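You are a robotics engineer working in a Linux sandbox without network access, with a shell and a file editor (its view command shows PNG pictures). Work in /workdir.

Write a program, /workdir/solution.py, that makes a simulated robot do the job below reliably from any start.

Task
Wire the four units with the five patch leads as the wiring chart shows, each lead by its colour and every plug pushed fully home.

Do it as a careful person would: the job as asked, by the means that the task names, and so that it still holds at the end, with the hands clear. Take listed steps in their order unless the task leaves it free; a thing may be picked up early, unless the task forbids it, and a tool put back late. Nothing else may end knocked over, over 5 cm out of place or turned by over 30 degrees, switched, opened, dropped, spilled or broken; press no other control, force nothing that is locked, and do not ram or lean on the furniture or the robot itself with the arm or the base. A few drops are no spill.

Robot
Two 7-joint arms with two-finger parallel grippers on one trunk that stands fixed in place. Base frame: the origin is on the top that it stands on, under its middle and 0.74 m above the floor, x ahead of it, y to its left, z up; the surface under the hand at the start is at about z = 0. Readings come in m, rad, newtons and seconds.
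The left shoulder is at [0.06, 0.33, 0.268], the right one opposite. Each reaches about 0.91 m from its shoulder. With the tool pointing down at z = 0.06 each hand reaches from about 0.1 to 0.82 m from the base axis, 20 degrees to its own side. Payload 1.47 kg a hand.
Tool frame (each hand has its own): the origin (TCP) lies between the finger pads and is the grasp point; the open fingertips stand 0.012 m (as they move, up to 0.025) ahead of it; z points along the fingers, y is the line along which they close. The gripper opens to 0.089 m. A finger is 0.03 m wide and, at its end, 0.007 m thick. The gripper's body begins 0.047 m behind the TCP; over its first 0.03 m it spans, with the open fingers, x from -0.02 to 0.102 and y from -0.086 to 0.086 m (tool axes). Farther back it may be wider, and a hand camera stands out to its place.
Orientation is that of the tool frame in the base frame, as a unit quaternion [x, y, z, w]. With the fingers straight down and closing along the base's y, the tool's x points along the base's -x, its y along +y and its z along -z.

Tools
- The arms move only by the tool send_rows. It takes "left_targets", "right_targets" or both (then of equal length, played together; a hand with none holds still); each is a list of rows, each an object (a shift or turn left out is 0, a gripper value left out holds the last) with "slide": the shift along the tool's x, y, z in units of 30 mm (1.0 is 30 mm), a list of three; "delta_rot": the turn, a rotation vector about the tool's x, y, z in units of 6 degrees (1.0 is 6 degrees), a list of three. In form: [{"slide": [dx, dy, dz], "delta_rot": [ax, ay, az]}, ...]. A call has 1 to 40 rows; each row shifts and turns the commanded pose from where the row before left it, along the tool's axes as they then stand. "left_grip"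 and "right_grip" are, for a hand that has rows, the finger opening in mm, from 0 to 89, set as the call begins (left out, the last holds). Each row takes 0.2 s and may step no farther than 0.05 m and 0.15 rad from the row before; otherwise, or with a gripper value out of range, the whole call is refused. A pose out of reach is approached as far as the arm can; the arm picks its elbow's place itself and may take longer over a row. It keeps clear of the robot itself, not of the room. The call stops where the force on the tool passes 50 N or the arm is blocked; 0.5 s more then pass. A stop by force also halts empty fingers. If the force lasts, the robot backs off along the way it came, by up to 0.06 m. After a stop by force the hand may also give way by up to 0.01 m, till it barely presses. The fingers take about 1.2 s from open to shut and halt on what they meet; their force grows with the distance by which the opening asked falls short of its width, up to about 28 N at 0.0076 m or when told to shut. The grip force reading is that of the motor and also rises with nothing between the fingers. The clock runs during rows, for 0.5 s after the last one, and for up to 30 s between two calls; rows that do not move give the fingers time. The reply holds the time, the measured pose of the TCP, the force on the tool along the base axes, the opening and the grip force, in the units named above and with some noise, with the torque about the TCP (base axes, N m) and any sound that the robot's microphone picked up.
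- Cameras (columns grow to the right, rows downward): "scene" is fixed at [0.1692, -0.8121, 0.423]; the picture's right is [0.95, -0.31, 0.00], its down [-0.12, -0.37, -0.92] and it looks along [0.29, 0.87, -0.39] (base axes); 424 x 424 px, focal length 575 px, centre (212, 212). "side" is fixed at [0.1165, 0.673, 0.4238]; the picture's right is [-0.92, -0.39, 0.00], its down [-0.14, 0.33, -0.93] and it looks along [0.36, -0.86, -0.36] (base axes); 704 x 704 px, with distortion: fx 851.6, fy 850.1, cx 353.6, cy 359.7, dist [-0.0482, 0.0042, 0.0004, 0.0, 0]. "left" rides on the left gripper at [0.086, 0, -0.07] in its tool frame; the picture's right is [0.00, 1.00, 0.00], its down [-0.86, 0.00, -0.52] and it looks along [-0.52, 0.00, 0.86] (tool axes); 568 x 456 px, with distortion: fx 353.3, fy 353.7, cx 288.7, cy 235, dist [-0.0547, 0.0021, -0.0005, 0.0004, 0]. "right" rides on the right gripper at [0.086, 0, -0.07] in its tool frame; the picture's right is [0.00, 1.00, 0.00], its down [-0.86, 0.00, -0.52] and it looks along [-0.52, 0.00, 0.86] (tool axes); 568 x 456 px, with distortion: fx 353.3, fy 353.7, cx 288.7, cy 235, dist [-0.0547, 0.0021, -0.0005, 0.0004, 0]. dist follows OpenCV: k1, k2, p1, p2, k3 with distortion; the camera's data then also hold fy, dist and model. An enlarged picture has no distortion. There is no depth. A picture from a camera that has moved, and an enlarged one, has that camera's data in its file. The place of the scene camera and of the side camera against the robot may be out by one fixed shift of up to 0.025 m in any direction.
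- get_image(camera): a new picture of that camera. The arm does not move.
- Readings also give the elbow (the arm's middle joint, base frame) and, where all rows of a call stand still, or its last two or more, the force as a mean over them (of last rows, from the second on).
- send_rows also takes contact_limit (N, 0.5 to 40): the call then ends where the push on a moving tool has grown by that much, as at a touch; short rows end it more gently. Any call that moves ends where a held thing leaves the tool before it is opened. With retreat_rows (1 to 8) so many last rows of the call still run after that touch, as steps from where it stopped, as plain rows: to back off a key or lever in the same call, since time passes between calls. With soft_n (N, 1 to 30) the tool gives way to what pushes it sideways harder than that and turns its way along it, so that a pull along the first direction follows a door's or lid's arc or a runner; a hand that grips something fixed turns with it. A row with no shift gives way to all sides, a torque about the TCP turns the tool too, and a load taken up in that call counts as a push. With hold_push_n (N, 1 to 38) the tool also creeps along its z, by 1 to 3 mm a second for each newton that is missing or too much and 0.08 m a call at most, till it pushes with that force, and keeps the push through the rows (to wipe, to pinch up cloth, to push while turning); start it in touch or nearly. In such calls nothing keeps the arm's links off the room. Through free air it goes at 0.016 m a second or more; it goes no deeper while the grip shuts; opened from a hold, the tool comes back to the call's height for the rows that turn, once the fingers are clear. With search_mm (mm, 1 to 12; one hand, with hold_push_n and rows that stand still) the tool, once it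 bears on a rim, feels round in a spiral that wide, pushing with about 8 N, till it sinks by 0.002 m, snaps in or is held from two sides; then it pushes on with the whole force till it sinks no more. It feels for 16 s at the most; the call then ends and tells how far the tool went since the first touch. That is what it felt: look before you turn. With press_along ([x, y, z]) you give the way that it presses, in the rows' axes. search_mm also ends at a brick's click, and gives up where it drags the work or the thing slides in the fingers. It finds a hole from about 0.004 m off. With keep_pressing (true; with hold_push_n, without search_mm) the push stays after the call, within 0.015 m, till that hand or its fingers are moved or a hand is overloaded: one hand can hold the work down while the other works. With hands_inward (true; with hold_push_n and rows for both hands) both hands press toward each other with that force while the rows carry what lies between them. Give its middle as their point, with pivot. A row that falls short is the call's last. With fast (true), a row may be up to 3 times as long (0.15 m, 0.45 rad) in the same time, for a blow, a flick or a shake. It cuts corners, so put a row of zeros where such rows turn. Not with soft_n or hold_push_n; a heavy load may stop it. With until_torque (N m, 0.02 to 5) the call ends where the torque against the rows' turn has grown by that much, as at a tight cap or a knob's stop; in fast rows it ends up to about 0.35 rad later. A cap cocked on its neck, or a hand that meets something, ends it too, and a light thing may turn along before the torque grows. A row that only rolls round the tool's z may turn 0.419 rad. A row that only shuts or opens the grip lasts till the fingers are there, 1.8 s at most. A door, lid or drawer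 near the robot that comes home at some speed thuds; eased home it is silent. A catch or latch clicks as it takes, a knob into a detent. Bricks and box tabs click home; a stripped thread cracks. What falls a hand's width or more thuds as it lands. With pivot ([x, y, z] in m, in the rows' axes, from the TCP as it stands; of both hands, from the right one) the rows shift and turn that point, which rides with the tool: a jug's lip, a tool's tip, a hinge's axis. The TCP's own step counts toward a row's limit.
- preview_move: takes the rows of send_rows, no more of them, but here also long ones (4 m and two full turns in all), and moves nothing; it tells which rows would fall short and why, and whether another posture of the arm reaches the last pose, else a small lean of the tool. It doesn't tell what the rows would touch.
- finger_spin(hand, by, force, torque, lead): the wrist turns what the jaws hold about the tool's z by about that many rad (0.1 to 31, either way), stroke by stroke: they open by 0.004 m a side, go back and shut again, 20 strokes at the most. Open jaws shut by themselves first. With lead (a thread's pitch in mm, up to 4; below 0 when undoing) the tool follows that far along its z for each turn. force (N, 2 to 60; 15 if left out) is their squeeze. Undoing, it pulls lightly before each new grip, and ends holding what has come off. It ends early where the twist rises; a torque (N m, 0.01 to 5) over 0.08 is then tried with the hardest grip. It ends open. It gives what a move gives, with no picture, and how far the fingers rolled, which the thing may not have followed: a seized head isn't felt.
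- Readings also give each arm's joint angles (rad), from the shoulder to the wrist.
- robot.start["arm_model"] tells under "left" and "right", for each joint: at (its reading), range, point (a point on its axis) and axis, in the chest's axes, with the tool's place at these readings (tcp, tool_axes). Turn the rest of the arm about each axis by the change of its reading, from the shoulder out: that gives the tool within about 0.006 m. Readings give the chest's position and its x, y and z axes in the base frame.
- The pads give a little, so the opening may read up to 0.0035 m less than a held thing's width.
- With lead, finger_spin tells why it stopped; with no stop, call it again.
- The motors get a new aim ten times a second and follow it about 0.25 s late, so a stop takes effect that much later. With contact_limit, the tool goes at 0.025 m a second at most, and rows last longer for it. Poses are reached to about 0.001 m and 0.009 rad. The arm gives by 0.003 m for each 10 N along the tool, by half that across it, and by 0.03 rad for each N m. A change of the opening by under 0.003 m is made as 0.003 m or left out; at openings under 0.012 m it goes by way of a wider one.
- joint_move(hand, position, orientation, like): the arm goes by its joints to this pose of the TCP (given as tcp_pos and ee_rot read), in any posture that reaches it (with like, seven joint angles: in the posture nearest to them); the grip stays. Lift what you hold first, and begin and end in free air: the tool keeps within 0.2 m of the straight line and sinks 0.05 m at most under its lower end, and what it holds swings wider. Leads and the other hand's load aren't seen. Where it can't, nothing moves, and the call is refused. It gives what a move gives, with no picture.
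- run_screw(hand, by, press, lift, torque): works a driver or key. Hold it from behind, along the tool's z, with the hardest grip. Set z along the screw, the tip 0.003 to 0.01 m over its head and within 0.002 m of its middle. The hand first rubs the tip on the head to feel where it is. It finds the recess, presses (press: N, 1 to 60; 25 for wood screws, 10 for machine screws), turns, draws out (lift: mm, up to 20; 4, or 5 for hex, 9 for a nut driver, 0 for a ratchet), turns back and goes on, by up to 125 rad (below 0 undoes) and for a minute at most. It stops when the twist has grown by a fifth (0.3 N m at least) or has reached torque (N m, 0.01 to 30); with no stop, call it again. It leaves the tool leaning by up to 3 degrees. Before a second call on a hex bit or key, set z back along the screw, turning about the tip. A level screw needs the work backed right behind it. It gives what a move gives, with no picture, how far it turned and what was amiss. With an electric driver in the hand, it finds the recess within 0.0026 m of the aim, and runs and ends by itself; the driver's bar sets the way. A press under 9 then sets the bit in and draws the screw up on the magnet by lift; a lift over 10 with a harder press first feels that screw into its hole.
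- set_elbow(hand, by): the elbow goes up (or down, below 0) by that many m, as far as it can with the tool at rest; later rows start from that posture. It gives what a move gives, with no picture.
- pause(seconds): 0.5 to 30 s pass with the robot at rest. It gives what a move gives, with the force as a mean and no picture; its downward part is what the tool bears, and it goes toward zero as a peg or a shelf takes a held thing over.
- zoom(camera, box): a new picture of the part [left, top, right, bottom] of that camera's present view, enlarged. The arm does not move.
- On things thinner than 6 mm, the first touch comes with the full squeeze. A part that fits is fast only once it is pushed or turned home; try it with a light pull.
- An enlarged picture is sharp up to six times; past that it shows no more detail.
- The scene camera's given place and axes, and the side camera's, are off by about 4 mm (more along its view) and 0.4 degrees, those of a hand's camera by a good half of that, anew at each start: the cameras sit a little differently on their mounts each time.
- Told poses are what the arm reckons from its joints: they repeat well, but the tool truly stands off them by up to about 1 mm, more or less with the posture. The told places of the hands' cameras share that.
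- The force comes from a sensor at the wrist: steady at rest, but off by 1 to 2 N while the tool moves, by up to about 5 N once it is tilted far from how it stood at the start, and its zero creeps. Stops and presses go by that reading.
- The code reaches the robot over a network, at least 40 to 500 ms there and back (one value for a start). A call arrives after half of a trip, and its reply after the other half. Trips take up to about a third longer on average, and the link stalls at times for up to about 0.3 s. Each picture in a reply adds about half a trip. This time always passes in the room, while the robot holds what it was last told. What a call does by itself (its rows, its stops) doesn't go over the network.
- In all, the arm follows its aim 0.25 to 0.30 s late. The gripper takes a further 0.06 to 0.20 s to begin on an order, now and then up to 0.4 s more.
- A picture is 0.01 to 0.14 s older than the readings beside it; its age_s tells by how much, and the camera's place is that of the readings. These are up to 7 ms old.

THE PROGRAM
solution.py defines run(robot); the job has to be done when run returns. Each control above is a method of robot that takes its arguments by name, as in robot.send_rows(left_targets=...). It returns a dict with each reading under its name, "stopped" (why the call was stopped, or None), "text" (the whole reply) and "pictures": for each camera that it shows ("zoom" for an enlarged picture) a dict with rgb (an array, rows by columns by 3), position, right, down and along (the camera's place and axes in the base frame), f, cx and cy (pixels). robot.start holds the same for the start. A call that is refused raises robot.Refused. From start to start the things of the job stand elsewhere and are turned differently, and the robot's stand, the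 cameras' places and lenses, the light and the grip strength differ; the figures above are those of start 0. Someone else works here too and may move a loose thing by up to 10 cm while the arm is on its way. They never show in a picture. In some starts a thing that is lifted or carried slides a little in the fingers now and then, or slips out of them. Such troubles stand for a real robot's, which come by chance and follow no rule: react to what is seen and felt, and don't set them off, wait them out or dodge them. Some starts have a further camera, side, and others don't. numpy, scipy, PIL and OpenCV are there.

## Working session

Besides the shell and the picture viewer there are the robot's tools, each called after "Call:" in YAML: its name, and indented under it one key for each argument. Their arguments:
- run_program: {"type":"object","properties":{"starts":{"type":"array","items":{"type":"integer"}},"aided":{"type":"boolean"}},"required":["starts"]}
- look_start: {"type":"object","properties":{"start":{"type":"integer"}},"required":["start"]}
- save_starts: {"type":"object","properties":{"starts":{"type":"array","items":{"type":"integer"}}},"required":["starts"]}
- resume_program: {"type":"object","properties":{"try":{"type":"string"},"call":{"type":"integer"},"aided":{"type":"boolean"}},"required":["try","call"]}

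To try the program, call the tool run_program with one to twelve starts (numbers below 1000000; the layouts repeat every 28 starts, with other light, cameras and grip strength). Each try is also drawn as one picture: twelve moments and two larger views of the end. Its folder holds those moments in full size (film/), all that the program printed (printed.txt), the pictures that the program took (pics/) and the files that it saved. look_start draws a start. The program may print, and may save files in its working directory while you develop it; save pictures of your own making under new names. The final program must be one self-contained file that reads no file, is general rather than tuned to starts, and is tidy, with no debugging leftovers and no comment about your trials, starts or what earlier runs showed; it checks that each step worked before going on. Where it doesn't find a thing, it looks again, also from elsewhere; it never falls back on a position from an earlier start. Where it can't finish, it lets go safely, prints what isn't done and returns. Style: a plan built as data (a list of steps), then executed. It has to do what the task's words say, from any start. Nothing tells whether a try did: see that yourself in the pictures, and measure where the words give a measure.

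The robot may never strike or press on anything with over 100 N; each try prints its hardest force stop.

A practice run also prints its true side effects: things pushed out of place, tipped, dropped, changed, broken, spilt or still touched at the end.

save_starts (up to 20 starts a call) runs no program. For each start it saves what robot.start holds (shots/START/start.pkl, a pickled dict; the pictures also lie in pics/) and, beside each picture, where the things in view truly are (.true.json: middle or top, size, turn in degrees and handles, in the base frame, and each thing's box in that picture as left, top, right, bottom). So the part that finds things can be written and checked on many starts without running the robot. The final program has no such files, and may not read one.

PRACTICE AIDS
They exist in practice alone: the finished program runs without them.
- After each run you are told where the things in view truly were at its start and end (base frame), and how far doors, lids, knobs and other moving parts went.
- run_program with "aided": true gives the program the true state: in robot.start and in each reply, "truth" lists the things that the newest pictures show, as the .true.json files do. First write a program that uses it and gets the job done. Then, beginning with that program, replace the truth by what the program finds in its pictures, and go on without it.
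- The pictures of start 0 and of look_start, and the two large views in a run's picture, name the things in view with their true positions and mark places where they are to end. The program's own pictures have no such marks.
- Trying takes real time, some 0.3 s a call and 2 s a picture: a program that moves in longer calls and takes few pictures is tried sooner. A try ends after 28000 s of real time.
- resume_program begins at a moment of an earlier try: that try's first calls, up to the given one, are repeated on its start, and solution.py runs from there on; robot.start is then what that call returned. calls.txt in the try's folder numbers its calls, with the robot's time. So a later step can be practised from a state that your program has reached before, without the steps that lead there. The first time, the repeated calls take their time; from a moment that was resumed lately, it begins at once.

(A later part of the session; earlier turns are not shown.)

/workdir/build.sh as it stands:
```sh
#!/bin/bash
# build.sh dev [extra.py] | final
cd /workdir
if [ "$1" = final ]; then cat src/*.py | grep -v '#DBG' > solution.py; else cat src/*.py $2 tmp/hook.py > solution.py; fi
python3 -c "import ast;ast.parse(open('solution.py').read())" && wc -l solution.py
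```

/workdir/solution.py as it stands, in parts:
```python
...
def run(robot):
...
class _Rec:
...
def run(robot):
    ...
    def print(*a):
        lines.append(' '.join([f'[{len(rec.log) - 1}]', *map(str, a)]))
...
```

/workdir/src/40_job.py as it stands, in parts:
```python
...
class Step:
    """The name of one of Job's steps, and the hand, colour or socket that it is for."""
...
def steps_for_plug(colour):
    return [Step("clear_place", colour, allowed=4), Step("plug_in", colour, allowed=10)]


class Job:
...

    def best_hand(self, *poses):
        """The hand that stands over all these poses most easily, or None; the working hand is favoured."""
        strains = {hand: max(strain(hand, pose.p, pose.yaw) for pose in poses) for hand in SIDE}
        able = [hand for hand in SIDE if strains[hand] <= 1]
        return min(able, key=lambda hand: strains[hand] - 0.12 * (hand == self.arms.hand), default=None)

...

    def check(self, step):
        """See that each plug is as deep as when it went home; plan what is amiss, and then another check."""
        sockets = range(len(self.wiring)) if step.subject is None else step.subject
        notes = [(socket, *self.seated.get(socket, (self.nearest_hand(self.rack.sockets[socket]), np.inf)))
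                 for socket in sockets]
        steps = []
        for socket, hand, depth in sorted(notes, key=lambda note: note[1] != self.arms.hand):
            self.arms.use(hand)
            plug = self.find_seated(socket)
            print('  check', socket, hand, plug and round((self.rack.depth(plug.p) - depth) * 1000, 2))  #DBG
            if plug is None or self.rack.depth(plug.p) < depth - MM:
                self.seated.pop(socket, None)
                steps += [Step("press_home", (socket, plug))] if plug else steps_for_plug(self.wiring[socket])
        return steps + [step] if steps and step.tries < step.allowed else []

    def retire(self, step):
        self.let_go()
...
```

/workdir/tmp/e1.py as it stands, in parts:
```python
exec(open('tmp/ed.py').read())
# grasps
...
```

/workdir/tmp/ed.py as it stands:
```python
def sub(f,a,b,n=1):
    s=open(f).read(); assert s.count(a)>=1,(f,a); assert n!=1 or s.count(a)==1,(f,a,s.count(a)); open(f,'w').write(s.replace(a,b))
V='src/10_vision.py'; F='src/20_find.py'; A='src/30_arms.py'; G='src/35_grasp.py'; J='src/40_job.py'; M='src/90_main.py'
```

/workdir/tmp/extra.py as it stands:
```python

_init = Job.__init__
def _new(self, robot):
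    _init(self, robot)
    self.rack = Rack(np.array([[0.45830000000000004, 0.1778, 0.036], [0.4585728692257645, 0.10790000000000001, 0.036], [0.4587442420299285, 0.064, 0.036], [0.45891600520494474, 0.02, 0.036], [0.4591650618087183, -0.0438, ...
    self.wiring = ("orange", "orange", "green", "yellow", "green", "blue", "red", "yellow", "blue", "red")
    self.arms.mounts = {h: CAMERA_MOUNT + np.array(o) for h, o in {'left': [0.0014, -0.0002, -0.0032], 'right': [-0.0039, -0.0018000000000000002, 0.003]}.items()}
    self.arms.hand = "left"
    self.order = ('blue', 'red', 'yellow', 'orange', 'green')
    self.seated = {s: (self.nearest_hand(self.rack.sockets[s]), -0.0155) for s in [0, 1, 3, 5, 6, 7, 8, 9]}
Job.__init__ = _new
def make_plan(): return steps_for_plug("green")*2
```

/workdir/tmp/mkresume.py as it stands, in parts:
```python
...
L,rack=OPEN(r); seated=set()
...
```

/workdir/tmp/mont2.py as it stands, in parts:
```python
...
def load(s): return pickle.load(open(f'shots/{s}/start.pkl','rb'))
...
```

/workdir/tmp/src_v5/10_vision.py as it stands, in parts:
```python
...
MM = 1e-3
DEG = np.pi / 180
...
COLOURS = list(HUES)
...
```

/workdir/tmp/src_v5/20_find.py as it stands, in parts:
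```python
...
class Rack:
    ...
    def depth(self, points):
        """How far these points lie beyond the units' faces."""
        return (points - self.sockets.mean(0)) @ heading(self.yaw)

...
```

```bash
cd /workdir && cat > tmp/e2.py <<'E'
exec(open('tmp/ed.py').read())
sub(J,'''    def check(self, step):
        """See that each plug is as deep as when it went home; plan what is amiss, and then another check."""''',
'''    def check(self, step):
        """See that each plug is still as deep as it went, and as the others; plan what is amiss, and another check."""''')
sub(J,'''                steps += [Step("press_home", (socket, plug))] if plug else steps_for_plug(self.wiring[socket])
''','''                steps += [Step("press_home", (socket, plug))] if plug else steps_for_plug(self.wiring[socket])
            elif self.stands_proud(plug):
                steps += [Step("unplug", socket, allowed=2), *steps_for_plug(self.wiring[socket])]
''')
sub(J,'''    def best_hand(self, *poses):''','''    def stands_proud(self, plug):
        """Whether a plug in a socket is less deep than the others, as when a cord is trapped before it."""
        depths = [depth for _, depth in self.seated.values()]
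        return len(depths) > len(COLOURS) and self.rack.depth(plug.p) < np.median(depths) - 2.3 * MM

    def best_hand(self, *poses):''')
E
python3 tmp/e2.py; ./build.sh dev; grep -n "" runs/021_start20/calls.txt | sed -n 648,652p; cat tmp/mkresume.py
```

```text
1710 solution.py
648:648 1325.3 s get_image
649:649 1328.2 s send_rows
650:650 1328.2 s get_image
651:651 1329.9 s send_rows
652:652 1330.0 s get_image
"""mkresume.py RUN CALL 'plan expr' -> tmp/extra.py"""
exec(open('/workdir/tmp/dev.py').read())
r,call,plan=sys.argv[1],int(sys.argv[2]),sys.argv[3]
L,rack=OPEN(r); seated=set()
for m in re.finditer(r'^\[(\d+)\]   socket (\d) .*',TXT(r),re.M):
    if int(m[1])<=call: seated.add(int(m[2]))
hand=[h for i in range(call+1) for h in SIDE if h+'_targets' in L[i][1]][-1]
open('/workdir/tmp/extra.py','w').write(f'''
_init = Job.__init__
def _new(self, robot):
    _init(self, robot)
    self.rack = Rack(np.array({rack.sockets.tolist()}), 0.0)
    self.wiring = ("orange", "orange", "green", "yellow", "green", "blue", "red", "yellow", "blue", "red")
    self.arms.mounts = {{h: CAMERA_MOUNT + np.array(o) for h, o in { {h:o.tolist() for h,o in OFF.items()} }.items()}}
    self.arms.hand = "{hand}"
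    self.order = {tuple(re.search(r'order (.*?) [0-9]',TXT(r))[1].split())}
    self.seated = {{s: (self.nearest_hand(self.rack.sockets[s]), -0.0155) for s in {sorted(seated)}}}
Job.__init__ = _new
def make_plan(): return {plan}
''')
print(seated,hand)
```

Call:
run_program:
  starts: [56,57,58,59,62,63,68,69,70,73,75,76]

```text
start 56: the program ran to its end; ended at 99 s after 51 calls; force stops 0; side effects: none; picture: runs/022_start56/film.png
truly, at the start (base frame, m): orange patch lead middle [0.298, 0.093, 0.003]; orange patch plug middle [0.419, 0.118, 0.007], turned -104.0 degrees; orange patch plug middle [0.403, 0.054, 0.007], turned -104.0 degrees; green patch lead middle [0.254, -0.092, 0.003]; green patch plug middle [0.368, -0.125, 0.007], turned -122.0 degrees; green patch plug middle [0.333, -0.181, 0.007], turned -122.0 degrees; yellow patch lead middle [0.239, 0.158, 0.003]; yellow patch plug middle [0.349, 0.201, 0.007], turned -85.0 degrees; yellow patch plug middle [0.355, 0.135, 0.007], turned -85.0 degrees; blue patch lead middle [0.27, -0.319, 0.003]; blue patch plug middle [0.374, -0.262, 0.007], turned -77.0 degrees; blue patch plug middle [0.389, -0.326, 0.007], turned -77.0 degrees; red patch lead middle [0.318, -0.121, 0.009]; red patch plug middle [0.409, -0.046, 0.007], turned -67.0 degrees; red patch plug middle [0.434, -0.107, 0.007], turned -67.0 degrees; small parts carton middle [0.575, 0.258, 0.045], turned -88.0 degrees
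truly, at the end (base frame, m): orange patch lead middle [0.298, 0.093, 0.003]; orange patch plug middle [0.419, 0.118, 0.007], turned -104.0 degrees; orange patch plug middle [0.403, 0.054, 0.007], turned -104.0 degrees; green patch lead middle [0.254, -0.092, 0.003]; green patch plug middle [0.368, -0.125, 0.007], turned -122.0 degrees; green patch plug middle [0.333, -0.181, 0.007], turned -122.0 degrees; yellow patch lead middle [0.239, 0.158, 0.003]; yellow patch plug middle [0.349, 0.201, 0.007], turned -85.0 degrees; yellow patch plug middle [0.355, 0.135, 0.007], turned -85.0 degrees; blue patch lead middle [0.27, -0.319, 0.003]; blue patch plug middle [0.374, -0.262, 0.007], turned -77.0 degrees; blue patch plug middle [0.389, -0.326, 0.007], turned -77.0 degrees; red patch lead middle [0.318, -0.121, 0.009]; red patch plug middle [0.409, -0.046, 0.007], turned -67.0 degrees; red patch plug middle [0.434, -0.107, 0.007], turned -67.0 degrees; white bleeder resistor middle [0.402, 0.368, 0.02], turned -90.0 degrees
rasps = body_grasps(plug)
  File "solution.py", line 862, in body_grasps
    setbacks = (6, 10, 14, 22, -10, -20) + (4,) * (abs(plug.R[2, 0]) < 4 * DEG)
                                           ~~~~~^~~~~~~~~~~~~~~~~~~~~~~~~~~~~~~
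TypeError: can't multiply sequence by non-int of type 'numpy.bool'

[51] real 92 cpu 11 pictures 22

start 57: the program ran to its end; ended at 87 s after 49 calls; force stops 0; side effects: none; picture: runs/022_start57/film.png
truly, at the start (base frame, m): orange patch lead middle [0.303, 0.065, 0.003]; orange patch plug middle [0.414, 0.109, 0.007], turned -85.0 degrees; orange patch plug middle [0.42, 0.043, 0.007], turned -84.0 degrees; green patch lead middle [0.306, -0.158, 0.004]; green patch plug middle [0.419, -0.122, 0.007], turned -89.0 degrees; green patch plug middle [0.42, -0.189, 0.007], turned -89.0 degrees; yellow patch lead middle [0.39, 0.222, 0.005]; yellow patch plug middle [0.476, 0.288, 0.007], turned -57.0 degrees; yellow patch plug middle [0.512, 0.233, 0.007], turned -57.0 degrees; blue patch lead middle [0.211, -0.178, 0.003]; blue patch plug middle [0.329, -0.165, 0.007], turned -100.0 degrees; blue patch plug middle [0.318, -0.23, 0.007], turned -100.0 degrees; red patch lead middle [0.226, 0.055, 0.004]; red patch plug middle [0.35, 0.048, 0.007], turned -105.0 degrees; red patch plug middle [0.319, -0.007, 0.007], turned -104.0 degrees; small parts carton middle [0.575, 0.258, 0.045], turned -88.0 degrees
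truly, at the end (base frame, m): orange patch lead middle [0.303, 0.065, 0.003]; orange patch plug middle [0.414, 0.109, 0.007], turned -85.0 degrees; orange patch plug middle [0.42, 0.043, 0.007], turned -84.0 degrees; green patch lead middle [0.306, -0.158, 0.004]; green patch plug middle [0.419, -0.122, 0.007], turned -89.0 degrees; green patch plug middle [0.42, -0.189, 0.007], turned -89.0 degrees; yellow patch lead middle [0.39, 0.222, 0.005]; yellow patch plug middle [0.476, 0.288, 0.007], turned -57.0 degrees; yellow patch plug middle [0.512, 0.233, 0.007], turned -57.0 degrees; blue patch lead middle [0.211, -0.178, 0.003]; blue patch plug middle [0.329, -0.165, 0.007], turned -100.0 degrees; blue patch plug middle [0.318, -0.23, 0.007], turned -100.0 degrees; red patch lead middle [0.226, 0.055, 0.004]; red patch plug middle [0.35, 0.048, 0.007], turned -105.0 degrees; red patch plug middle [0.319, -0.007, 0.007], turned -104.0 degrees; small parts carton middle [0.575, 0.258, 0.045], turned -88.0 degrees
rasps = body_grasps(plug)
  File "solution.py", line 862, in body_grasps
    setbacks = (6, 10, 14, 22, -10, -20) + (4,) * (abs(plug.R[2, 0]) < 4 * DEG)
                                           ~~~~~^~~~~~~~~~~~~~~~~~~~~~~~~~~~~~~
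TypeError: can't multiply sequence by non-int of type 'numpy.bool'

[49] real 80 cpu 8 pictures 21

start 58: the program ran to its end; ended at 72 s after 49 calls; force stops 0; side effects: none; picture: runs/022_start58/film.png
truly, at the start (base frame, m): orange patch lead middle [0.27, 0.086, 0.003]; orange patch plug middle [0.388, 0.104, 0.007], turned -97.0 degrees; orange patch plug middle [0.379, 0.038, 0.007], turned -97.0 degrees; green patch lead middle [0.257, -0.233, 0.003]; green patch plug middle [0.347, -0.154, 0.007], turned -66.0 degrees; green patch plug middle [0.374, -0.214, 0.007], turned -67.0 degrees; yellow patch lead middle [0.376, 0.305, 0.003]; yellow patch plug middle [0.498, 0.302, 0.007], turned -113.0 degrees; yellow patch plug middle [0.472, 0.242, 0.007], turned -113.0 degrees; blue patch lead middle [0.292, -0.288, 0.005]; blue patch plug middle [0.41, -0.293, 0.007], turned -108.0 degrees; blue patch plug middle [0.391, -0.356, 0.007], turned -108.0 degrees; red patch lead middle [0.319, -0.164, 0.004]; red patch plug middle [0.419, -0.099, 0.007], turned -73.0 degrees; red patch plug middle [0.437, -0.162, 0.007], turned -73.0 degrees; small parts carton middle [0.575, 0.258, 0.045], turned -88.0 degrees
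truly, at the end (base frame, m): orange patch lead middle [0.27, 0.086, 0.003]; orange patch plug middle [0.388, 0.104, 0.007], turned -97.0 degrees; orange patch plug middle [0.379, 0.038, 0.007], turned -97.0 degrees; green patch lead middle [0.257, -0.233, 0.003]; green patch plug middle [0.347, -0.154, 0.007], turned -66.0 degrees; green patch plug middle [0.374, -0.214, 0.007], turned -67.0 degrees; yellow patch lead middle [0.376, 0.305, 0.003]; yellow patch plug middle [0.498, 0.302, 0.007], turned -113.0 degrees; yellow patch plug middle [0.472, 0.242, 0.007], turned -113.0 degrees; blue patch lead middle [0.292, -0.288, 0.005]; blue patch plug middle [0.41, -0.293, 0.007], turned -108.0 degrees; blue patch plug middle [0.391, -0.356, 0.007], turned -108.0 degrees; red patch lead middle [0.319, -0.164, 0.004]; red patch plug middle [0.419, -0.099, 0.007], turned -73.0 degrees; red patch plug middle [0.437, -0.162, 0.007], turned -73.0 degrees; small parts carton middle [0.575, 0.258, 0.045], turned -88.0 degrees
rasps = body_grasps(plug)
  File "solution.py", line 862, in body_grasps
    setbacks = (6, 10, 14, 22, -10, -20) + (4,) * (abs(plug.R[2, 0]) < 4 * DEG)
                                           ~~~~~^~~~~~~~~~~~~~~~~~~~~~~~~~~~~~~
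TypeError: can't multiply sequence by non-int of type 'numpy.bool'

[49] real 68 cpu 8 pictures 21

start 59: the program ran to its end; ended at 71 s after 51 calls; force stops 0; side effects: none; picture: runs/022_start59/film.png
truly, at the start (base frame, m): orange patch lead middle [0.269, 0.114, 0.004]; orange patch plug middle [0.387, 0.089, 0.007], turned -117.0 degrees; orange patch plug middle [0.354, 0.032, 0.007], turned -118.0 degrees; green patch lead middle [0.241, -0.146, 0.008]; green patch plug middle [0.343, -0.17, 0.008], turned -120.0 degrees; green patch plug middle [0.353, -0.19, 0.007], turned -100.0 degrees; yellow patch lead middle [0.26, 0.167, 0.004]; yellow patch plug middle [0.373, 0.205, 0.007], turned -89.0 degrees; yellow patch plug middle [0.374, 0.138, 0.007], turned -88.0 degrees; blue patch lead middle [0.145, -0.189, 0.004]; blue patch plug middle [0.255, -0.133, 0.007], turned -78.0 degrees; blue patch plug middle [0.262, -0.224, 0.007], turned -92.0 degrees; red patch lead middle [0.246, -0.083, 0.003]; red patch plug middle [0.345, -0.018, 0.007], turned -72.0 degrees; red patch plug middle [0.365, -0.08, 0.007], turned -74.0 degrees; small parts carton middle [0.575, 0.258, 0.045], turned -88.0 degrees
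truly, at the end (base frame, m): orange patch lead middle [0.269, 0.114, 0.004]; orange patch plug middle [0.387, 0.089, 0.007], turned -117.0 degrees; orange patch plug middle [0.354, 0.032, 0.007], turned -118.0 degrees; green patch lead middle [0.241, -0.146, 0.008]; green patch plug middle [0.343, -0.17, 0.008], turned -120.0 degrees; green patch plug middle [0.353, -0.19, 0.007], turned -100.0 degrees; yellow patch lead middle [0.26, 0.167, 0.004]; yellow patch plug middle [0.373, 0.205, 0.007], turned -89.0 degrees; yellow patch plug middle [0.374, 0.138, 0.007], turned -88.0 degrees; blue patch lead middle [0.145, -0.189, 0.004]; blue patch plug middle [0.255, -0.133, 0.007], turned -78.0 degrees; blue patch plug middle [0.262, -0.224, 0.007], turned -92.0 degrees; red patch lead middle [0.246, -0.083, 0.003]; red patch plug middle [0.345, -0.018, 0.007], turned -72.0 degrees; red patch plug middle [0.365, -0.08, 0.007], turned -74.0 degrees; small parts carton middle [0.575, 0.258, 0.045], turned -88.0 degrees
rasps = body_grasps(plug)
  File "solution.py", line 862, in body_grasps
    setbacks = (6, 10, 14, 22, -10, -20) + (4,) * (abs(plug.R[2, 0]) < 4 * DEG)
                                           ~~~~~^~~~~~~~~~~~~~~~~~~~~~~~~~~~~~~
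TypeError: can't multiply sequence by non-int of type 'numpy.bool'

[51] real 76 cpu 8 pictures 22

start 62: the program ran to its end; ended at 75 s after 49 calls; force stops 0; side effects: none; picture: runs/022_start62/film.png
truly, at the start (base frame, m): orange patch lead middle [0.262, 0.104, 0.003]; orange patch plug middle [0.38, 0.117, 0.007], turned -100.0 degrees; orange patch plug middle [0.368, 0.052, 0.007], turned -100.0 degrees; green patch lead middle [0.152, -0.107, 0.004]; green patch plug middle [0.263, -0.06, 0.007], turned -84.0 degrees; green patch plug middle [0.27, -0.141, 0.007], turned -90.0 degrees; yellow patch lead middle [0.268, 0.262, 0.003]; yellow patch plug middle [0.383, 0.292, 0.007], turned -92.0 degrees; yellow patch plug middle [0.381, 0.226, 0.007], turned -92.0 degrees; blue patch lead middle [0.267, -0.333, 0.003]; blue patch plug middle [0.361, -0.26, 0.007], turned -68.0 degrees; blue patch plug middle [0.385, -0.321, 0.007], turned -68.0 degrees; red patch lead middle [0.254, -0.144, 0.003]; red patch plug middle [0.339, -0.061, 0.007], turned -64.0 degrees; red patch plug middle [0.37, -0.12, 0.007], turned -62.0 degrees; small parts carton middle [0.525, 0.258, 0.045], turned -88.0 degrees
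truly, at the end (base frame, m): orange patch lead middle [0.262, 0.104, 0.003]; orange patch plug middle [0.38, 0.117, 0.007], turned -100.0 degrees; orange patch plug middle [0.368, 0.052, 0.007], turned -100.0 degrees; green patch lead middle [0.152, -0.107, 0.004]; green patch plug middle [0.263, -0.06, 0.007], turned -84.0 degrees; green patch plug middle [0.27, -0.141, 0.007], turned -90.0 degrees; yellow patch lead middle [0.268, 0.262, 0.003]; yellow patch plug middle [0.383, 0.292, 0.007], turned -92.0 degrees; yellow patch plug middle [0.381, 0.226, 0.007], turned -92.0 degrees; blue patch lead middle [0.267, -0.333, 0.003]; blue patch plug middle [0.361, -0.26, 0.007], turned -68.0 degrees; blue patch plug middle [0.385, -0.321, 0.007], turned -68.0 degrees; red patch lead middle [0.254, -0.144, 0.003]; red patch plug middle [0.339, -0.061, 0.007], turned -64.0 degrees; red patch plug middle [0.37, -0.12, 0.007], turned -62.0 degrees; small parts carton middle [0.525, 0.258, 0.045], turned -88.0 degrees
rasps = body_grasps(plug)
  File "solution.py", line 862, in body_grasps
    setbacks = (6, 10, 14, 22, -10, -20) + (4,) * (abs(plug.R[2, 0]) < 4 * DEG)
                                           ~~~~~^~~~~~~~~~~~~~~~~~~~~~~~~~~~~~~
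TypeError: can't multiply sequence by non-int of type 'numpy.bool'

[49] real 71 cpu 8 pictures 21

start 63: the program ran to its end; ended at 79 s after 51 calls; force stops 0; side effects: none; picture: runs/022_start63/film.png
truly, at the start (base frame, m): orange patch lead middle [0.3, 0.092, 0.004]; orange patch plug middle [0.417, 0.115, 0.007], turned -100.0 degrees; orange patch plug middle [0.405, 0.05, 0.007], turned -100.0 degrees; green patch lead middle [0.22, -0.155, 0.003]; green patch plug middle [0.337, -0.136, 0.007], turned -97.0 degrees; green patch plug middle [0.329, -0.202, 0.007], turned -97.0 degrees; yellow patch lead middle [0.295, 0.229, 0.003]; yellow patch plug middle [0.414, 0.233, 0.007], turned -104.0 degrees; yellow patch plug middle [0.398, 0.169, 0.007], turned -104.0 degrees; blue patch lead middle [0.251, -0.285, 0.003]; blue patch plug middle [0.369, -0.272, 0.007], turned -100.0 degrees; blue patch plug middle [0.358, -0.337, 0.007], turned -100.0 degrees; red patch lead middle [0.225, 0.092, 0.003]; red patch plug middle [0.34, 0.063, 0.007], turned -120.0 degrees; red patch plug middle [0.307, 0.006, 0.007], turned -120.0 degrees; small parts carton middle [0.575, 0.258, 0.045], turned -88.0 degrees
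truly, at the end (base frame, m): orange patch lead middle [0.3, 0.092, 0.004]; orange patch plug middle [0.417, 0.115, 0.007], turned -100.0 degrees; orange patch plug middle [0.405, 0.05, 0.007], turned -100.0 degrees; green patch lead middle [0.22, -0.155, 0.003]; green patch plug middle [0.337, -0.136, 0.007], turned -97.0 degrees; green patch plug middle [0.329, -0.202, 0.007], turned -97.0 degrees; yellow patch lead middle [0.295, 0.229, 0.003]; yellow patch plug middle [0.414, 0.233, 0.007], turned -104.0 degrees; yellow patch plug middle [0.398, 0.169, 0.007], turned -104.0 degrees; blue patch lead middle [0.251, -0.285, 0.003]; blue patch plug middle [0.369, -0.272, 0.007], turned -100.0 degrees; blue patch plug middle [0.358, -0.337, 0.007], turned -100.0 degrees; red patch lead middle [0.225, 0.092, 0.003]; red patch plug middle [0.34, 0.063, 0.007], turned -120.0 degrees; red patch plug middle [0.307, 0.006, 0.007], turned -120.0 degrees; small parts carton middle [0.575, 0.258, 0.045], turned -88.0 degrees
rasps = body_grasps(plug)
  File "solution.py", line 862, in body_grasps
    setbacks = (6, 10, 14, 22, -10, -20) + (4,) * (abs(plug.R[2, 0]) < 4 * DEG)
                                           ~~~~~^~~~~~~~~~~~~~~~~~~~~~~~~~~~~~~
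TypeError: can't multiply sequence by non-int of type 'numpy.bool'

[51] real 78 cpu 8 pictures 22

start 68: the program ran to its end; ended at 93 s after 51 calls; force stops 0; side effects: none; picture: runs/022_start68/film.png
truly, at the start (base frame, m): orange patch lead middle [0.3, 0.114, 0.004]; orange patch plug middle [0.433, 0.106, 0.007], turned -105.0 degrees; orange patch plug middle [0.373, 0.029, 0.007], turned -113.0 degrees; green patch lead middle [0.29, -0.162, 0.004]; green patch plug middle [0.402, -0.12, 0.007], turned -82.0 degrees; green patch plug middle [0.406, -0.176, 0.007], turned -82.0 degrees; yellow patch lead middle [0.322, 0.246, 0.003]; yellow patch plug middle [0.439, 0.227, 0.007], turned -116.0 degrees; yellow patch plug middle [0.411, 0.167, 0.007], turned -116.0 degrees; blue patch lead middle [0.32, -0.242, 0.003]; blue patch plug middle [0.438, -0.262, 0.007], turned -115.0 degrees; blue patch plug middle [0.408, -0.322, 0.007], turned -117.0 degrees; red patch lead middle [0.233, 0.051, 0.003]; red patch plug middle [0.35, 0.069, 0.007], turned -102.0 degrees; red patch plug middle [0.342, 0.0, 0.007], turned -98.0 degrees; wiring chart middle [0.647, -0.05, 0.148], turned -90.0 degrees
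truly, at the end (base frame, m): orange patch lead middle [0.3, 0.114, 0.004]; orange patch plug middle [0.433, 0.106, 0.007], turned -105.0 degrees; orange patch plug middle [0.373, 0.029, 0.007], turned -113.0 degrees; green patch lead middle [0.29, -0.162, 0.004]; green patch plug middle [0.402, -0.12, 0.007], turned -82.0 degrees; green patch plug middle [0.406, -0.176, 0.007], turned -82.0 degrees; yellow patch lead middle [0.322, 0.246, 0.003]; yellow patch plug middle [0.439, 0.227, 0.007], turned -116.0 degrees; yellow patch plug middle [0.411, 0.167, 0.007], turned -116.0 degrees; blue patch lead middle [0.32, -0.242, 0.003]; blue patch plug middle [0.438, -0.262, 0.007], turned -115.0 degrees; blue patch plug middle [0.408, -0.322, 0.007], turned -117.0 degrees; red patch lead middle [0.233, 0.051, 0.003]; red patch plug middle [0.35, 0.069, 0.007], turned -102.0 degrees; red patch plug middle [0.342, 0.0, 0.007], turned -98.0 degrees; small parts carton middle [0.575, 0.258, 0.045], turned -88.0 degrees
rasps = body_grasps(plug)
  File "solution.py", line 862, in body_grasps
    setbacks = (6, 10, 14, 22, -10, -20) + (4,) * (abs(plug.R[2, 0]) < 4 * DEG)
                                           ~~~~~^~~~~~~~~~~~~~~~~~~~~~~~~~~~~~~
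TypeError: can't multiply sequence by non-int of type 'numpy.bool'

[51] real 86 cpu 9 pictures 22

start 69: the program ran to its end; ended at 80 s after 52 calls; force stops 0; side effects: none; picture: runs/022_start69/film.png
truly, at the start (base frame, m): orange patch lead middle [0.317, 0.021, 0.003]; orange patch plug middle [0.402, 0.104, 0.007], turned -61.0 degrees; orange patch plug middle [0.433, 0.046, 0.007], turned -61.0 degrees; green patch lead middle [0.155, -0.125, 0.003]; green patch plug middle [0.25, -0.054, 0.007], turned -69.0 degrees; green patch plug middle [0.273, -0.116, 0.007], turned -69.0 degrees; yellow patch lead middle [0.212, 0.192, 0.003]; yellow patch plug middle [0.329, 0.214, 0.007], turned -96.0 degrees; yellow patch plug middle [0.322, 0.148, 0.007], turned -96.0 degrees; blue patch lead middle [0.314, -0.348, 0.003]; blue patch plug middle [0.404, -0.272, 0.007], turned -66.0 degrees; blue patch plug middle [0.431, -0.332, 0.007], turned -66.0 degrees; red patch lead middle [0.273, -0.03, 0.007]; red patch plug middle [0.391, -0.025, 0.007], turned -105.0 degrees; red patch plug middle [0.374, -0.089, 0.007], turned -105.0 degrees; wiring chart middle [0.642, -0.046, 0.148], turned -91.0 degrees
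truly, at the end (base frame, m): orange patch lead middle [0.317, 0.021, 0.003]; orange patch plug middle [0.402, 0.104, 0.007], turned -61.0 degrees; orange patch plug middle [0.433, 0.046, 0.007], turned -61.0 degrees; green patch lead middle [0.155, -0.125, 0.003]; green patch plug middle [0.25, -0.054, 0.007], turned -69.0 degrees; green patch plug middle [0.273, -0.116, 0.007], turned -69.0 degrees; yellow patch lead middle [0.212, 0.192, 0.003]; yellow patch plug middle [0.329, 0.214, 0.007], turned -96.0 degrees; yellow patch plug middle [0.322, 0.148, 0.007], turned -96.0 degrees; blue patch lead middle [0.314, -0.348, 0.003]; blue patch plug middle [0.404, -0.272, 0.007], turned -66.0 degrees; blue patch plug middle [0.431, -0.332, 0.007], turned -66.0 degrees; red patch lead middle [0.273, -0.03, 0.007]; red patch plug middle [0.391, -0.025, 0.007], turned -105.0 degrees; red patch plug middle [0.374, -0.089, 0.007], turned -105.0 degrees; brass thumb nut middle [0.297, 0.379, 0.009], turned -90.0 degrees
rasps = body_grasps(plug)
  File "solution.py", line 862, in body_grasps
    setbacks = (6, 10, 14, 22, -10, -20) + (4,) * (abs(plug.R[2, 0]) < 4 * DEG)
                                           ~~~~~^~~~~~~~~~~~~~~~~~~~~~~~~~~~~~~
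TypeError: can't multiply sequence by non-int of type 'numpy.bool'

[52] real 80 cpu 10 pictures 22

start 70: the program ran to its end; ended at 87 s after 49 calls; force stops 0; side effects: none; picture: runs/022_start70/film.png
truly, at the start (base frame, m): orange patch lead middle [0.239, 0.088, 0.003]; orange patch plug middle [0.358, 0.091, 0.007], turned -105.0 degrees; orange patch plug middle [0.341, 0.027, 0.007], turned -105.0 degrees; green patch lead middle [0.308, -0.15, 0.003]; green patch plug middle [0.427, -0.148, 0.007], turned -106.0 degrees; green patch plug middle [0.409, -0.212, 0.007], turned -105.0 degrees; yellow patch lead middle [0.381, 0.273, 0.003]; yellow patch plug middle [0.498, 0.293, 0.007], turned -97.0 degrees; yellow patch plug middle [0.49, 0.227, 0.007], turned -97.0 degrees; blue patch lead middle [0.241, -0.344, 0.003]; blue patch plug middle [0.335, -0.27, 0.007], turned -68.0 degrees; blue patch plug middle [0.36, -0.331, 0.007], turned -68.0 degrees; red patch lead middle [0.305, -0.022, 0.003]; red patch plug middle [0.418, 0.019, 0.007], turned -88.0 degrees; red patch plug middle [0.42, -0.047, 0.007], turned -88.0 degrees; small parts carton middle [0.575, 0.258, 0.045], turned -88.0 degrees
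truly, at the end (base frame, m): orange patch lead middle [0.239, 0.088, 0.003]; orange patch plug middle [0.358, 0.091, 0.007], turned -105.0 degrees; orange patch plug middle [0.341, 0.027, 0.007], turned -105.0 degrees; green patch lead middle [0.308, -0.15, 0.003]; green patch plug middle [0.427, -0.148, 0.007], turned -106.0 degrees; green patch plug middle [0.409, -0.212, 0.007], turned -105.0 degrees; yellow patch lead middle [0.381, 0.273, 0.003]; yellow patch plug middle [0.498, 0.293, 0.007], turned -97.0 degrees; yellow patch plug middle [0.49, 0.227, 0.007], turned -97.0 degrees; blue patch lead middle [0.241, -0.344, 0.003]; blue patch plug middle [0.335, -0.27, 0.007], turned -68.0 degrees; blue patch plug middle [0.36, -0.331, 0.007], turned -68.0 degrees; red patch lead middle [0.305, -0.022, 0.003]; red patch plug middle [0.418, 0.019, 0.007], turned -88.0 degrees; red patch plug middle [0.42, -0.047, 0.007], turned -88.0 degrees; small parts carton middle [0.575, 0.258, 0.045], turned -88.0 degrees
rasps = body_grasps(plug)
  File "solution.py", line 862, in body_grasps
    setbacks = (6, 10, 14, 22, -10, -20) + (4,) * (abs(plug.R[2, 0]) < 4 * DEG)
                                           ~~~~~^~~~~~~~~~~~~~~~~~~~~~~~~~~~~~~
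TypeError: can't multiply sequence by non-int of type 'numpy.bool'

[49] real 77 cpu 8 pictures 21

start 73: the program ran to its end; ended at 76 s after 49 calls; force stops 0; side effects: none; picture: runs/022_start73/film.png
truly, at the start (base frame, m): orange patch lead middle [0.251, 0.0, 0.004]; orange patch plug middle [0.369, 0.019, 0.007], turned -94.0 degrees; orange patch plug middle [0.359, -0.048, 0.007], turned -98.0 degrees; green patch lead middle [0.251, -0.128, 0.003]; green patch plug middle [0.37, -0.125, 0.007], turned -105.0 degrees; green patch plug middle [0.353, -0.189, 0.007], turned -105.0 degrees; yellow patch lead middle [0.349, 0.32, 0.003]; yellow patch plug middle [0.47, 0.3, 0.007], turned -124.0 degrees; yellow patch plug middle [0.434, 0.245, 0.007], turned -124.0 degrees; blue patch lead middle [0.317, -0.4, 0.002]; blue patch plug middle [0.398, -0.313, 0.007], turned -59.0 degrees; blue patch plug middle [0.432, -0.369, 0.007], turned -59.0 degrees; red patch lead middle [0.276, -0.05, 0.003]; red patch plug middle [0.39, -0.017, 0.007], turned -90.0 degrees; red patch plug middle [0.391, -0.083, 0.007], turned -90.0 degrees; wiring chart middle [0.638, -0.014, 0.148], turned -90.0 degrees
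truly, at the end (base frame, m): orange patch lead middle [0.251, 0.0, 0.004]; orange patch plug middle [0.369, 0.019, 0.007], turned -94.0 degrees; orange patch plug middle [0.359, -0.048, 0.007], turned -98.0 degrees; green patch lead middle [0.251, -0.128, 0.003]; green patch plug middle [0.37, -0.125, 0.007], turned -105.0 degrees; green patch plug middle [0.353, -0.189, 0.007], turned -105.0 degrees; yellow patch lead middle [0.349, 0.32, 0.003]; yellow patch plug middle [0.47, 0.3, 0.007], turned -124.0 degrees; yellow patch plug middle [0.434, 0.245, 0.007], turned -124.0 degrees; blue patch lead middle [0.317, -0.4, 0.002]; blue patch plug middle [0.398, -0.313, 0.007], turned -59.0 degrees; blue patch plug middle [0.432, -0.369, 0.007], turned -59.0 degrees; red patch lead middle [0.276, -0.05, 0.003]; red patch plug middle [0.39, -0.017, 0.007], turned -90.0 degrees; red patch plug middle [0.391, -0.083, 0.007], turned -90.0 degrees; wiring chart middle [0.638, -0.014, 0.148], turned -90.0 degrees
rasps = body_grasps(plug)
  File "solution.py", line 862, in body_grasps
    setbacks = (6, 10, 14, 22, -10, -20) + (4,) * (abs(plug.R[2, 0]) < 4 * DEG)
                                           ~~~~~^~~~~~~~~~~~~~~~~~~~~~~~~~~~~~~
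TypeError: can't multiply sequence by non-int of type 'numpy.bool'

[49] real 71 cpu 8 pictures 21

start 75: the program ran to its end; ended at 72 s after 51 calls; force stops 0; side effects: none; picture: runs/022_start75/film.png
truly, at the start (base frame, m): orange patch lead middle [0.229, 0.074, 0.003]; orange patch plug middle [0.348, 0.084, 0.007], turned -101.0 degrees; orange patch plug middle [0.335, 0.019, 0.007], turned -101.0 degrees; green patch lead middle [0.182, -0.146, 0.003]; green patch plug middle [0.295, -0.11, 0.007], turned -89.0 degrees; green patch plug middle [0.297, -0.176, 0.007], turned -88.0 degrees; yellow patch lead middle [0.217, 0.171, 0.003]; yellow patch plug middle [0.329, 0.21, 0.007], turned -87.0 degrees; yellow patch plug middle [0.333, 0.145, 0.007], turned -87.0 degrees; blue patch lead middle [0.321, -0.366, 0.003]; blue patch plug middle [0.409, -0.285, 0.007], turned -64.0 degrees; blue patch plug middle [0.438, -0.345, 0.007], turned -64.0 degrees; red patch lead middle [0.315, -0.107, 0.003]; red patch plug middle [0.424, -0.059, 0.007], turned -83.0 degrees; red patch plug middle [0.432, -0.125, 0.007], turned -83.0 degrees; small parts carton middle [0.575, 0.258, 0.045], turned -88.0 degrees
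truly, at the end (base frame, m): orange patch lead middle [0.229, 0.074, 0.003]; orange patch plug middle [0.348, 0.084, 0.007], turned -101.0 degrees; orange patch plug middle [0.335, 0.019, 0.007], turned -101.0 degrees; green patch lead middle [0.182, -0.146, 0.003]; green patch plug middle [0.295, -0.11, 0.007], turned -89.0 degrees; green patch plug middle [0.297, -0.176, 0.007], turned -88.0 degrees; yellow patch lead middle [0.217, 0.171, 0.003]; yellow patch plug middle [0.329, 0.21, 0.007], turned -87.0 degrees; yellow patch plug middle [0.333, 0.145, 0.007], turned -87.0 degrees; blue patch lead middle [0.321, -0.366, 0.003]; blue patch plug middle [0.409, -0.285, 0.007], turned -64.0 degrees; blue patch plug middle [0.438, -0.345, 0.007], turned -64.0 degrees; red patch lead middle [0.315, -0.107, 0.003]; red patch plug middle [0.424, -0.059, 0.007], turned -83.0 degrees; red patch plug middle [0.432, -0.125, 0.007], turned -83.0 degrees; white bleeder resistor middle [0.402, 0.368, 0.02], turned -90.0 degrees
rasps = body_grasps(plug)
  File "solution.py", line 862, in body_grasps
    setbacks = (6, 10, 14, 22, -10, -20) + (4,) * (abs(plug.R[2, 0]) < 4 * DEG)
                                           ~~~~~^~~~~~~~~~~~~~~~~~~~~~~~~~~~~~~
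TypeError: can't multiply sequence by non-int of type 'numpy.bool'

[51] real 75 cpu 9 pictures 22

start 76: the program ran to its end; ended at 101 s after 51 calls; force stops 0; side effects: none; picture: runs/022_start76/film.png
truly, at the start (base frame, m): orange patch lead middle [0.281, 0.079, 0.003]; orange patch plug middle [0.399, 0.087, 0.007], turned -103.0 degrees; orange patch plug middle [0.385, 0.022, 0.007], turned -103.0 degrees; green patch lead middle [0.197, -0.155, 0.003]; green patch plug middle [0.317, -0.134, 0.007], turned -93.0 degrees; green patch plug middle [0.304, -0.192, 0.007], turned -86.0 degrees; yellow patch lead middle [0.243, 0.183, 0.003]; yellow patch plug middle [0.358, 0.213, 0.007], turned -92.0 degrees; yellow patch plug middle [0.356, 0.147, 0.007], turned -92.0 degrees; blue patch lead middle [0.275, -0.246, 0.004]; blue patch plug middle [0.388, -0.272, 0.007], turned -119.0 degrees; blue patch plug middle [0.36, -0.331, 0.007], turned -118.0 degrees; red patch lead middle [0.327, -0.022, 0.003]; red patch plug middle [0.438, -0.064, 0.007], turned -127.0 degrees; red patch plug middle [0.399, -0.117, 0.007], turned -127.0 degrees; small parts carton middle [0.575, 0.258, 0.045], turned -88.0 degrees
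truly, at the end (base frame, m): orange patch lead middle [0.281, 0.079, 0.003]; orange patch plug middle [0.399, 0.087, 0.007], turned -103.0 degrees; orange patch plug middle [0.385, 0.022, 0.007], turned -103.0 degrees; green patch lead middle [0.197, -0.155, 0.003]; green patch plug middle [0.317, -0.134, 0.007], turned -93.0 degrees; green patch plug middle [0.304, -0.192, 0.007], turned -86.0 degrees; yellow patch lead middle [0.243, 0.183, 0.003]; yellow patch plug middle [0.358, 0.213, 0.007], turned -92.0 degrees; yellow patch plug middle [0.356, 0.147, 0.007], turned -92.0 degrees; blue patch lead middle [0.275, -0.246, 0.004]; blue patch plug middle [0.388, -0.272, 0.007], turned -119.0 degrees; blue patch plug middle [0.36, -0.331, 0.007], turned -118.0 degrees; red patch lead middle [0.327, -0.022, 0.003]; red patch plug middle [0.438, -0.064, 0.007], turned -127.0 degrees; red patch plug middle [0.399, -0.117, 0.007], turned -127.0 degrees; white bleeder resistor middle [0.402, 0.368, 0.02], turned -90.0 degrees
rasps = body_grasps(plug)
  File "solution.py", line 862, in body_grasps
    setbacks = (6, 10, 14, 22, -10, -20) + (4,) * (abs(plug.R[2, 0]) < 4 * DEG)
                                           ~~~~~^~~~~~~~~~~~~~~~~~~~~~~~~~~~~~~
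TypeError: can't multiply sequence by non-int of type 'numpy.bool'

[51] real 94 cpu 8 pictures 22
```

```bash
cd /workdir && cat > tmp/e3.py <<'E'
exec(open('tmp/ed.py').read())
sub(G,"setbacks = (6, 10, 14, 22, -10, -20) + (4,) * (abs(plug.R[2, 0]) < 4 * DEG)","setbacks = (6, 10, 14, 22, -10, -20) + ((4,) if abs(plug.R[2, 0]) < 4 * DEG else ())")
E
python3 tmp/e3.py; ./build.sh dev; cat tmp/dev.py | head -60; cat tmp/t32.py | head -60
```

```text
1710 solution.py
import sys,glob,pickle,os,time
src=''.join(open(f).read() for f in sorted(glob.glob('/workdir/src/[1-8]*.py')))
exec(compile(src,'/workdir/tmp/all.py','exec')); open('/workdir/tmp/all.py','w').write(src)
np.set_printoptions(precision=2,suppress=True,linewidth=170)
def LOG(r): return pickle.load(open((sorted(glob.glob(f'/workdir/runs/{r}*'))[0])+'/log.pkl','rb'))
def toolpose(e,h=None):
    h=h or e['cam']; st=e['state']; return Pose(np.array(st[h+'_tcp_pos']),Rotation.from_quat(st[h+'_ee_rot']).as_matrix())
OFF={'left':np.array([-0.24,-0.84,-2.04])*MM,'right':np.array([-0.16,-0.48,-1.89])*MM}
def V(e,white=None): return View(e['pic'],toolpose(e).p,CAMERA_MOUNT+OFF[e['cam']],white)
def draw(view,poses,sc=1,col=(255,255,255),pts=(),hid=False):
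    im=np.clip(view.rgb*170,0,255).astype(np.uint8)
    if hid: im[view.labels==HIDDEN]=im[view.labels==HIDDEN]//2+np.array([60,0,60],np.uint8)
    im=cv2.resize(im,None,fx=sc,fy=sc,interpolation=cv2.INTER_CUBIC)
    for pose in poses:
        for sh in (BODY,BOOT):
            hull=cv2.convexHull(view.project(pose.apply(sh)).astype(np.float32))[:,0]
            cv2.polylines(im,[(((hull+0.5)*sc-0.5)*16).round().astype(np.int32)],True,col,1,cv2.LINE_AA,4)
        cv2.circle(im,tuple(int(k) for k in ((view.project(pose.apply(PIN_TIP))+0.5)*sc-0.5).round()),2,(255,0,255),-1)
    for p in pts: cv2.circle(im,tuple(int(k) for k in ((view.project(p)+0.5)*sc-0.5).round()),2,(0,255,255),-1)
    return im
def sheet(ims,cols,out='/workdir/tmp/a.png'):
    H=max(i.shape[0] for i in ims); W=max(i.shape[1] for i in ims)
    M=np.zeros(((len(ims)+cols-1)//cols*H,cols*W,3),np.uint8)
    for k,i in enumerate(ims): M[k//cols*H:k//cols*H+i.shape[0],k%cols*W:k%cols*W+i.shape[1]]=i
    cv2.imwrite(out,M[...,::-1])
def REC(r):
    L=pickle.load(open((sorted(glob.glob(f'/workdir/runs/{r}*'))[0])+'/rec.pkl','rb'))
    for n,a,rep in L:
        if isinstance(rep,dict) and rep.get('pictures'):
            for k,v in rep['pictures'].items(): v['rgb']=cv2.imdecode(v['rgb'],1)
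    return L
def brief(L,a,b):
    for i in range(a,min(b+1,len(L))):
        n,ar,rep=L[i]
        opts={k:(len(v) if 'targets' in k else v) for k,v in ar.items()}
        if isinstance(rep,str): print(i,n,opts,'REFUSED',rep); continue
        h=[x for x in SIDE if x+'_targets' in ar or ar.get('hand')==x]
        if h:
            h=h[0]; P=Pose(np.array(rep[h+'_tcp_pos']),Rotation.from_quat(rep[h+'_ee_rot']).as_matrix())
            print(i,round(rep['time_s'],1),opts,(P.p*1000).round(1),'yaw',round(P.yaw/DEG,1),'tilt',round(P.tilt/DEG,1),'F',rep[h+'_ft_force'],'w',round(rep[h+'_width']*1000,1),rep.get('heard') or '',(rep['stopped'] or '')[:70])
        else: print(i,n,ar)
def pics(L,idx,cols=3,size=None):
    ims=[]
    for i in idx:
        im=list(L[i][2]['pictures'].values())[0]['rgb'].copy()
        if size: im=cv2.resize(im,None,fx=size/im.shape[1],fy=size/im.shape[1],interpolation=cv2.INTER_AREA)
        im=np.ascontiguousarray(im[::-1,::-1])
        cv2.putText(im,str(i),(5,20),0,0.7,(255,0,255),2); ims.append(im)
    sheet(ims,cols)
def RV(L,i,white=None,mount=None):
    n,a,rep=L[i]; h=a['camera']; pic=list(rep['pictures'].values())[0]
    j=i
    while not (isinstance(L[j][2],dict) and h+'_tcp_pos' in L[j][2]): j-=1
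    v=View(pic,L[j][2][h+'_tcp_pos'],CAMERA_MOUNT+OFF[h] if mount is None else mount,white)
    if n=='get_image': v.hide_fingers(L[j][2][h+'_width'])
    return v
def PIC(r,i):
    fs=sorted(glob.glob(f'/workdir/runs/{r}/pics/*.png'))
    return fs
import re
import sys,glob,pickle,time,io,contextlib
exec(''.join(open(f).read() for f in sorted(glob.glob('/workdir/tmp/src_v4/*.py'))))
np.set_printoptions(precision=3,suppress=True,linewidth=200,legacy='1.25')
class End(BaseException): pass
class Replay:
    class Refused(Exception): pass
    def __init__(s,L): s.L=L; s.i=0; s.start=L[0][2]
    def __getattr__(s,name):
        def f(**a):
            s.i+=1
            if s.i>=len(s.L) or s.L[s.i][0]!=name: raise End()
            n,_,rep=s.L[s.i]
            if isinstance(rep,str): raise s.Refused(rep)
            rep=dict(rep)
            if rep.get('pictures'): rep['pictures']={k:dict(v,rgb=cv2.imdecode(v['rgb'],1)) for k,v in rep['pictures'].items()}
            return rep
        return f
_look=Arms.look
def look(self):
    v=_look(self); v.idx=self.robot.i; return v
Arms.look=look
T=lambda p:(p.p,p.R)
_fp=find_plugs
def find_plugs(views,colour,rack):
    out=_fp(views,colour,rack); vs=[v.only(colour) for v in views]
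    for p in out:
        D['plugs'].append((R.i,colour,T(p),[v.idx for v in views],float(share(vs,p.apply(ON_BOOT),DARK,-1)),float(share(vs,p.apply(ON_CORD),COLOURS.index(colour),-1))))
    return out
_bg=Job.best_grasp
def bg(self,colour,plug,failed,limit):
    g=_bg(self,colour,plug,failed,limit)
    D['grasps'].append((R.i,colour,T(plug),[v.idx for v in self.views],{c:[T(p) for p in ps] for c,ps in self.loose.items()},list(self.seated),g and (g.setback,g.opening,g.tip,g.entry,g.sweep)))
    return g
Job.best_grasp=bg
for r in sys.argv[1:]:
    R=Replay(pickle.load(open(r+'/rec.pkl','rb'))); D=dict(plugs=[],grasps=[])
    with contextlib.redirect_stdout(io.StringIO()):
        try: run(R)
        except End: pass
    pickle.dump(D,open(r+'/data.pkl','wb')); print(r,R.i,len(R.L),len(D['plugs']),len(D['grasps']),flush=True)
```

```bash
cd /workdir && cat > tmp/replay.py <<'E'
"""replay.py RUNDIR... : run the current src against recorded replies (smoke test)"""
import sys,glob,pickle,time,io,contextlib
exec(compile(''.join(open(f).read() for f in sorted(glob.glob('/workdir/src/*.py'))),'solution.py','exec'))
np.set_printoptions(precision=3,suppress=True,linewidth=200,legacy='1.25')
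class End(BaseException): pass
class Replay:
    class Refused(Exception): pass
    def __init__(s,L): s.L=L; s.i=0; s.start=L[0][2]
    def __getattr__(s,name):
        def f(**a):
            s.i+=1
            if s.i>=len(s.L) or s.L[s.i][0]!=name: raise End()
            n,_,rep=s.L[s.i]
            if isinstance(rep,str): raise s.Refused(rep)
            rep=dict(rep)
            if rep.get('pictures'): rep['pictures']={k:dict(v,rgb=cv2.imdecode(v['rgb'],1)) for k,v in rep['pictures'].items()}
            return rep
        return f
for r in sys.argv[1:]:
    R=Replay(pickle.load(open(r+'/rec.pkl','rb'))); out=io.StringIO()
    with contextlib.redirect_stdout(out):
        try: run(R)
        except End: pass
    open('/workdir/tmp/replay.txt','w').write(out.getvalue())
    print(r,R.i,len(R.L),'|',out.getvalue().split('\n')[-2][:150],flush=True)
E
(python3 tmp/replay.py runs/021_start8 runs/021_start32 > tmp/r1.txt 2>&1 &  python3 tmp/replay.py runs/021_start54 runs/021_start20 > tmp/r2.txt 2>&1; wait); cat tmp/r1.txt tmp/r2.txt
```

```text
runs/021_start8 434 435 | == retire  1 813.6
runs/021_start32 392 393 | == retire  1 870.9
runs/021_start54 442 443 | == retire  1 903.9
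runs/021_start20 243 673 | == plug_in red 2 481.7
```

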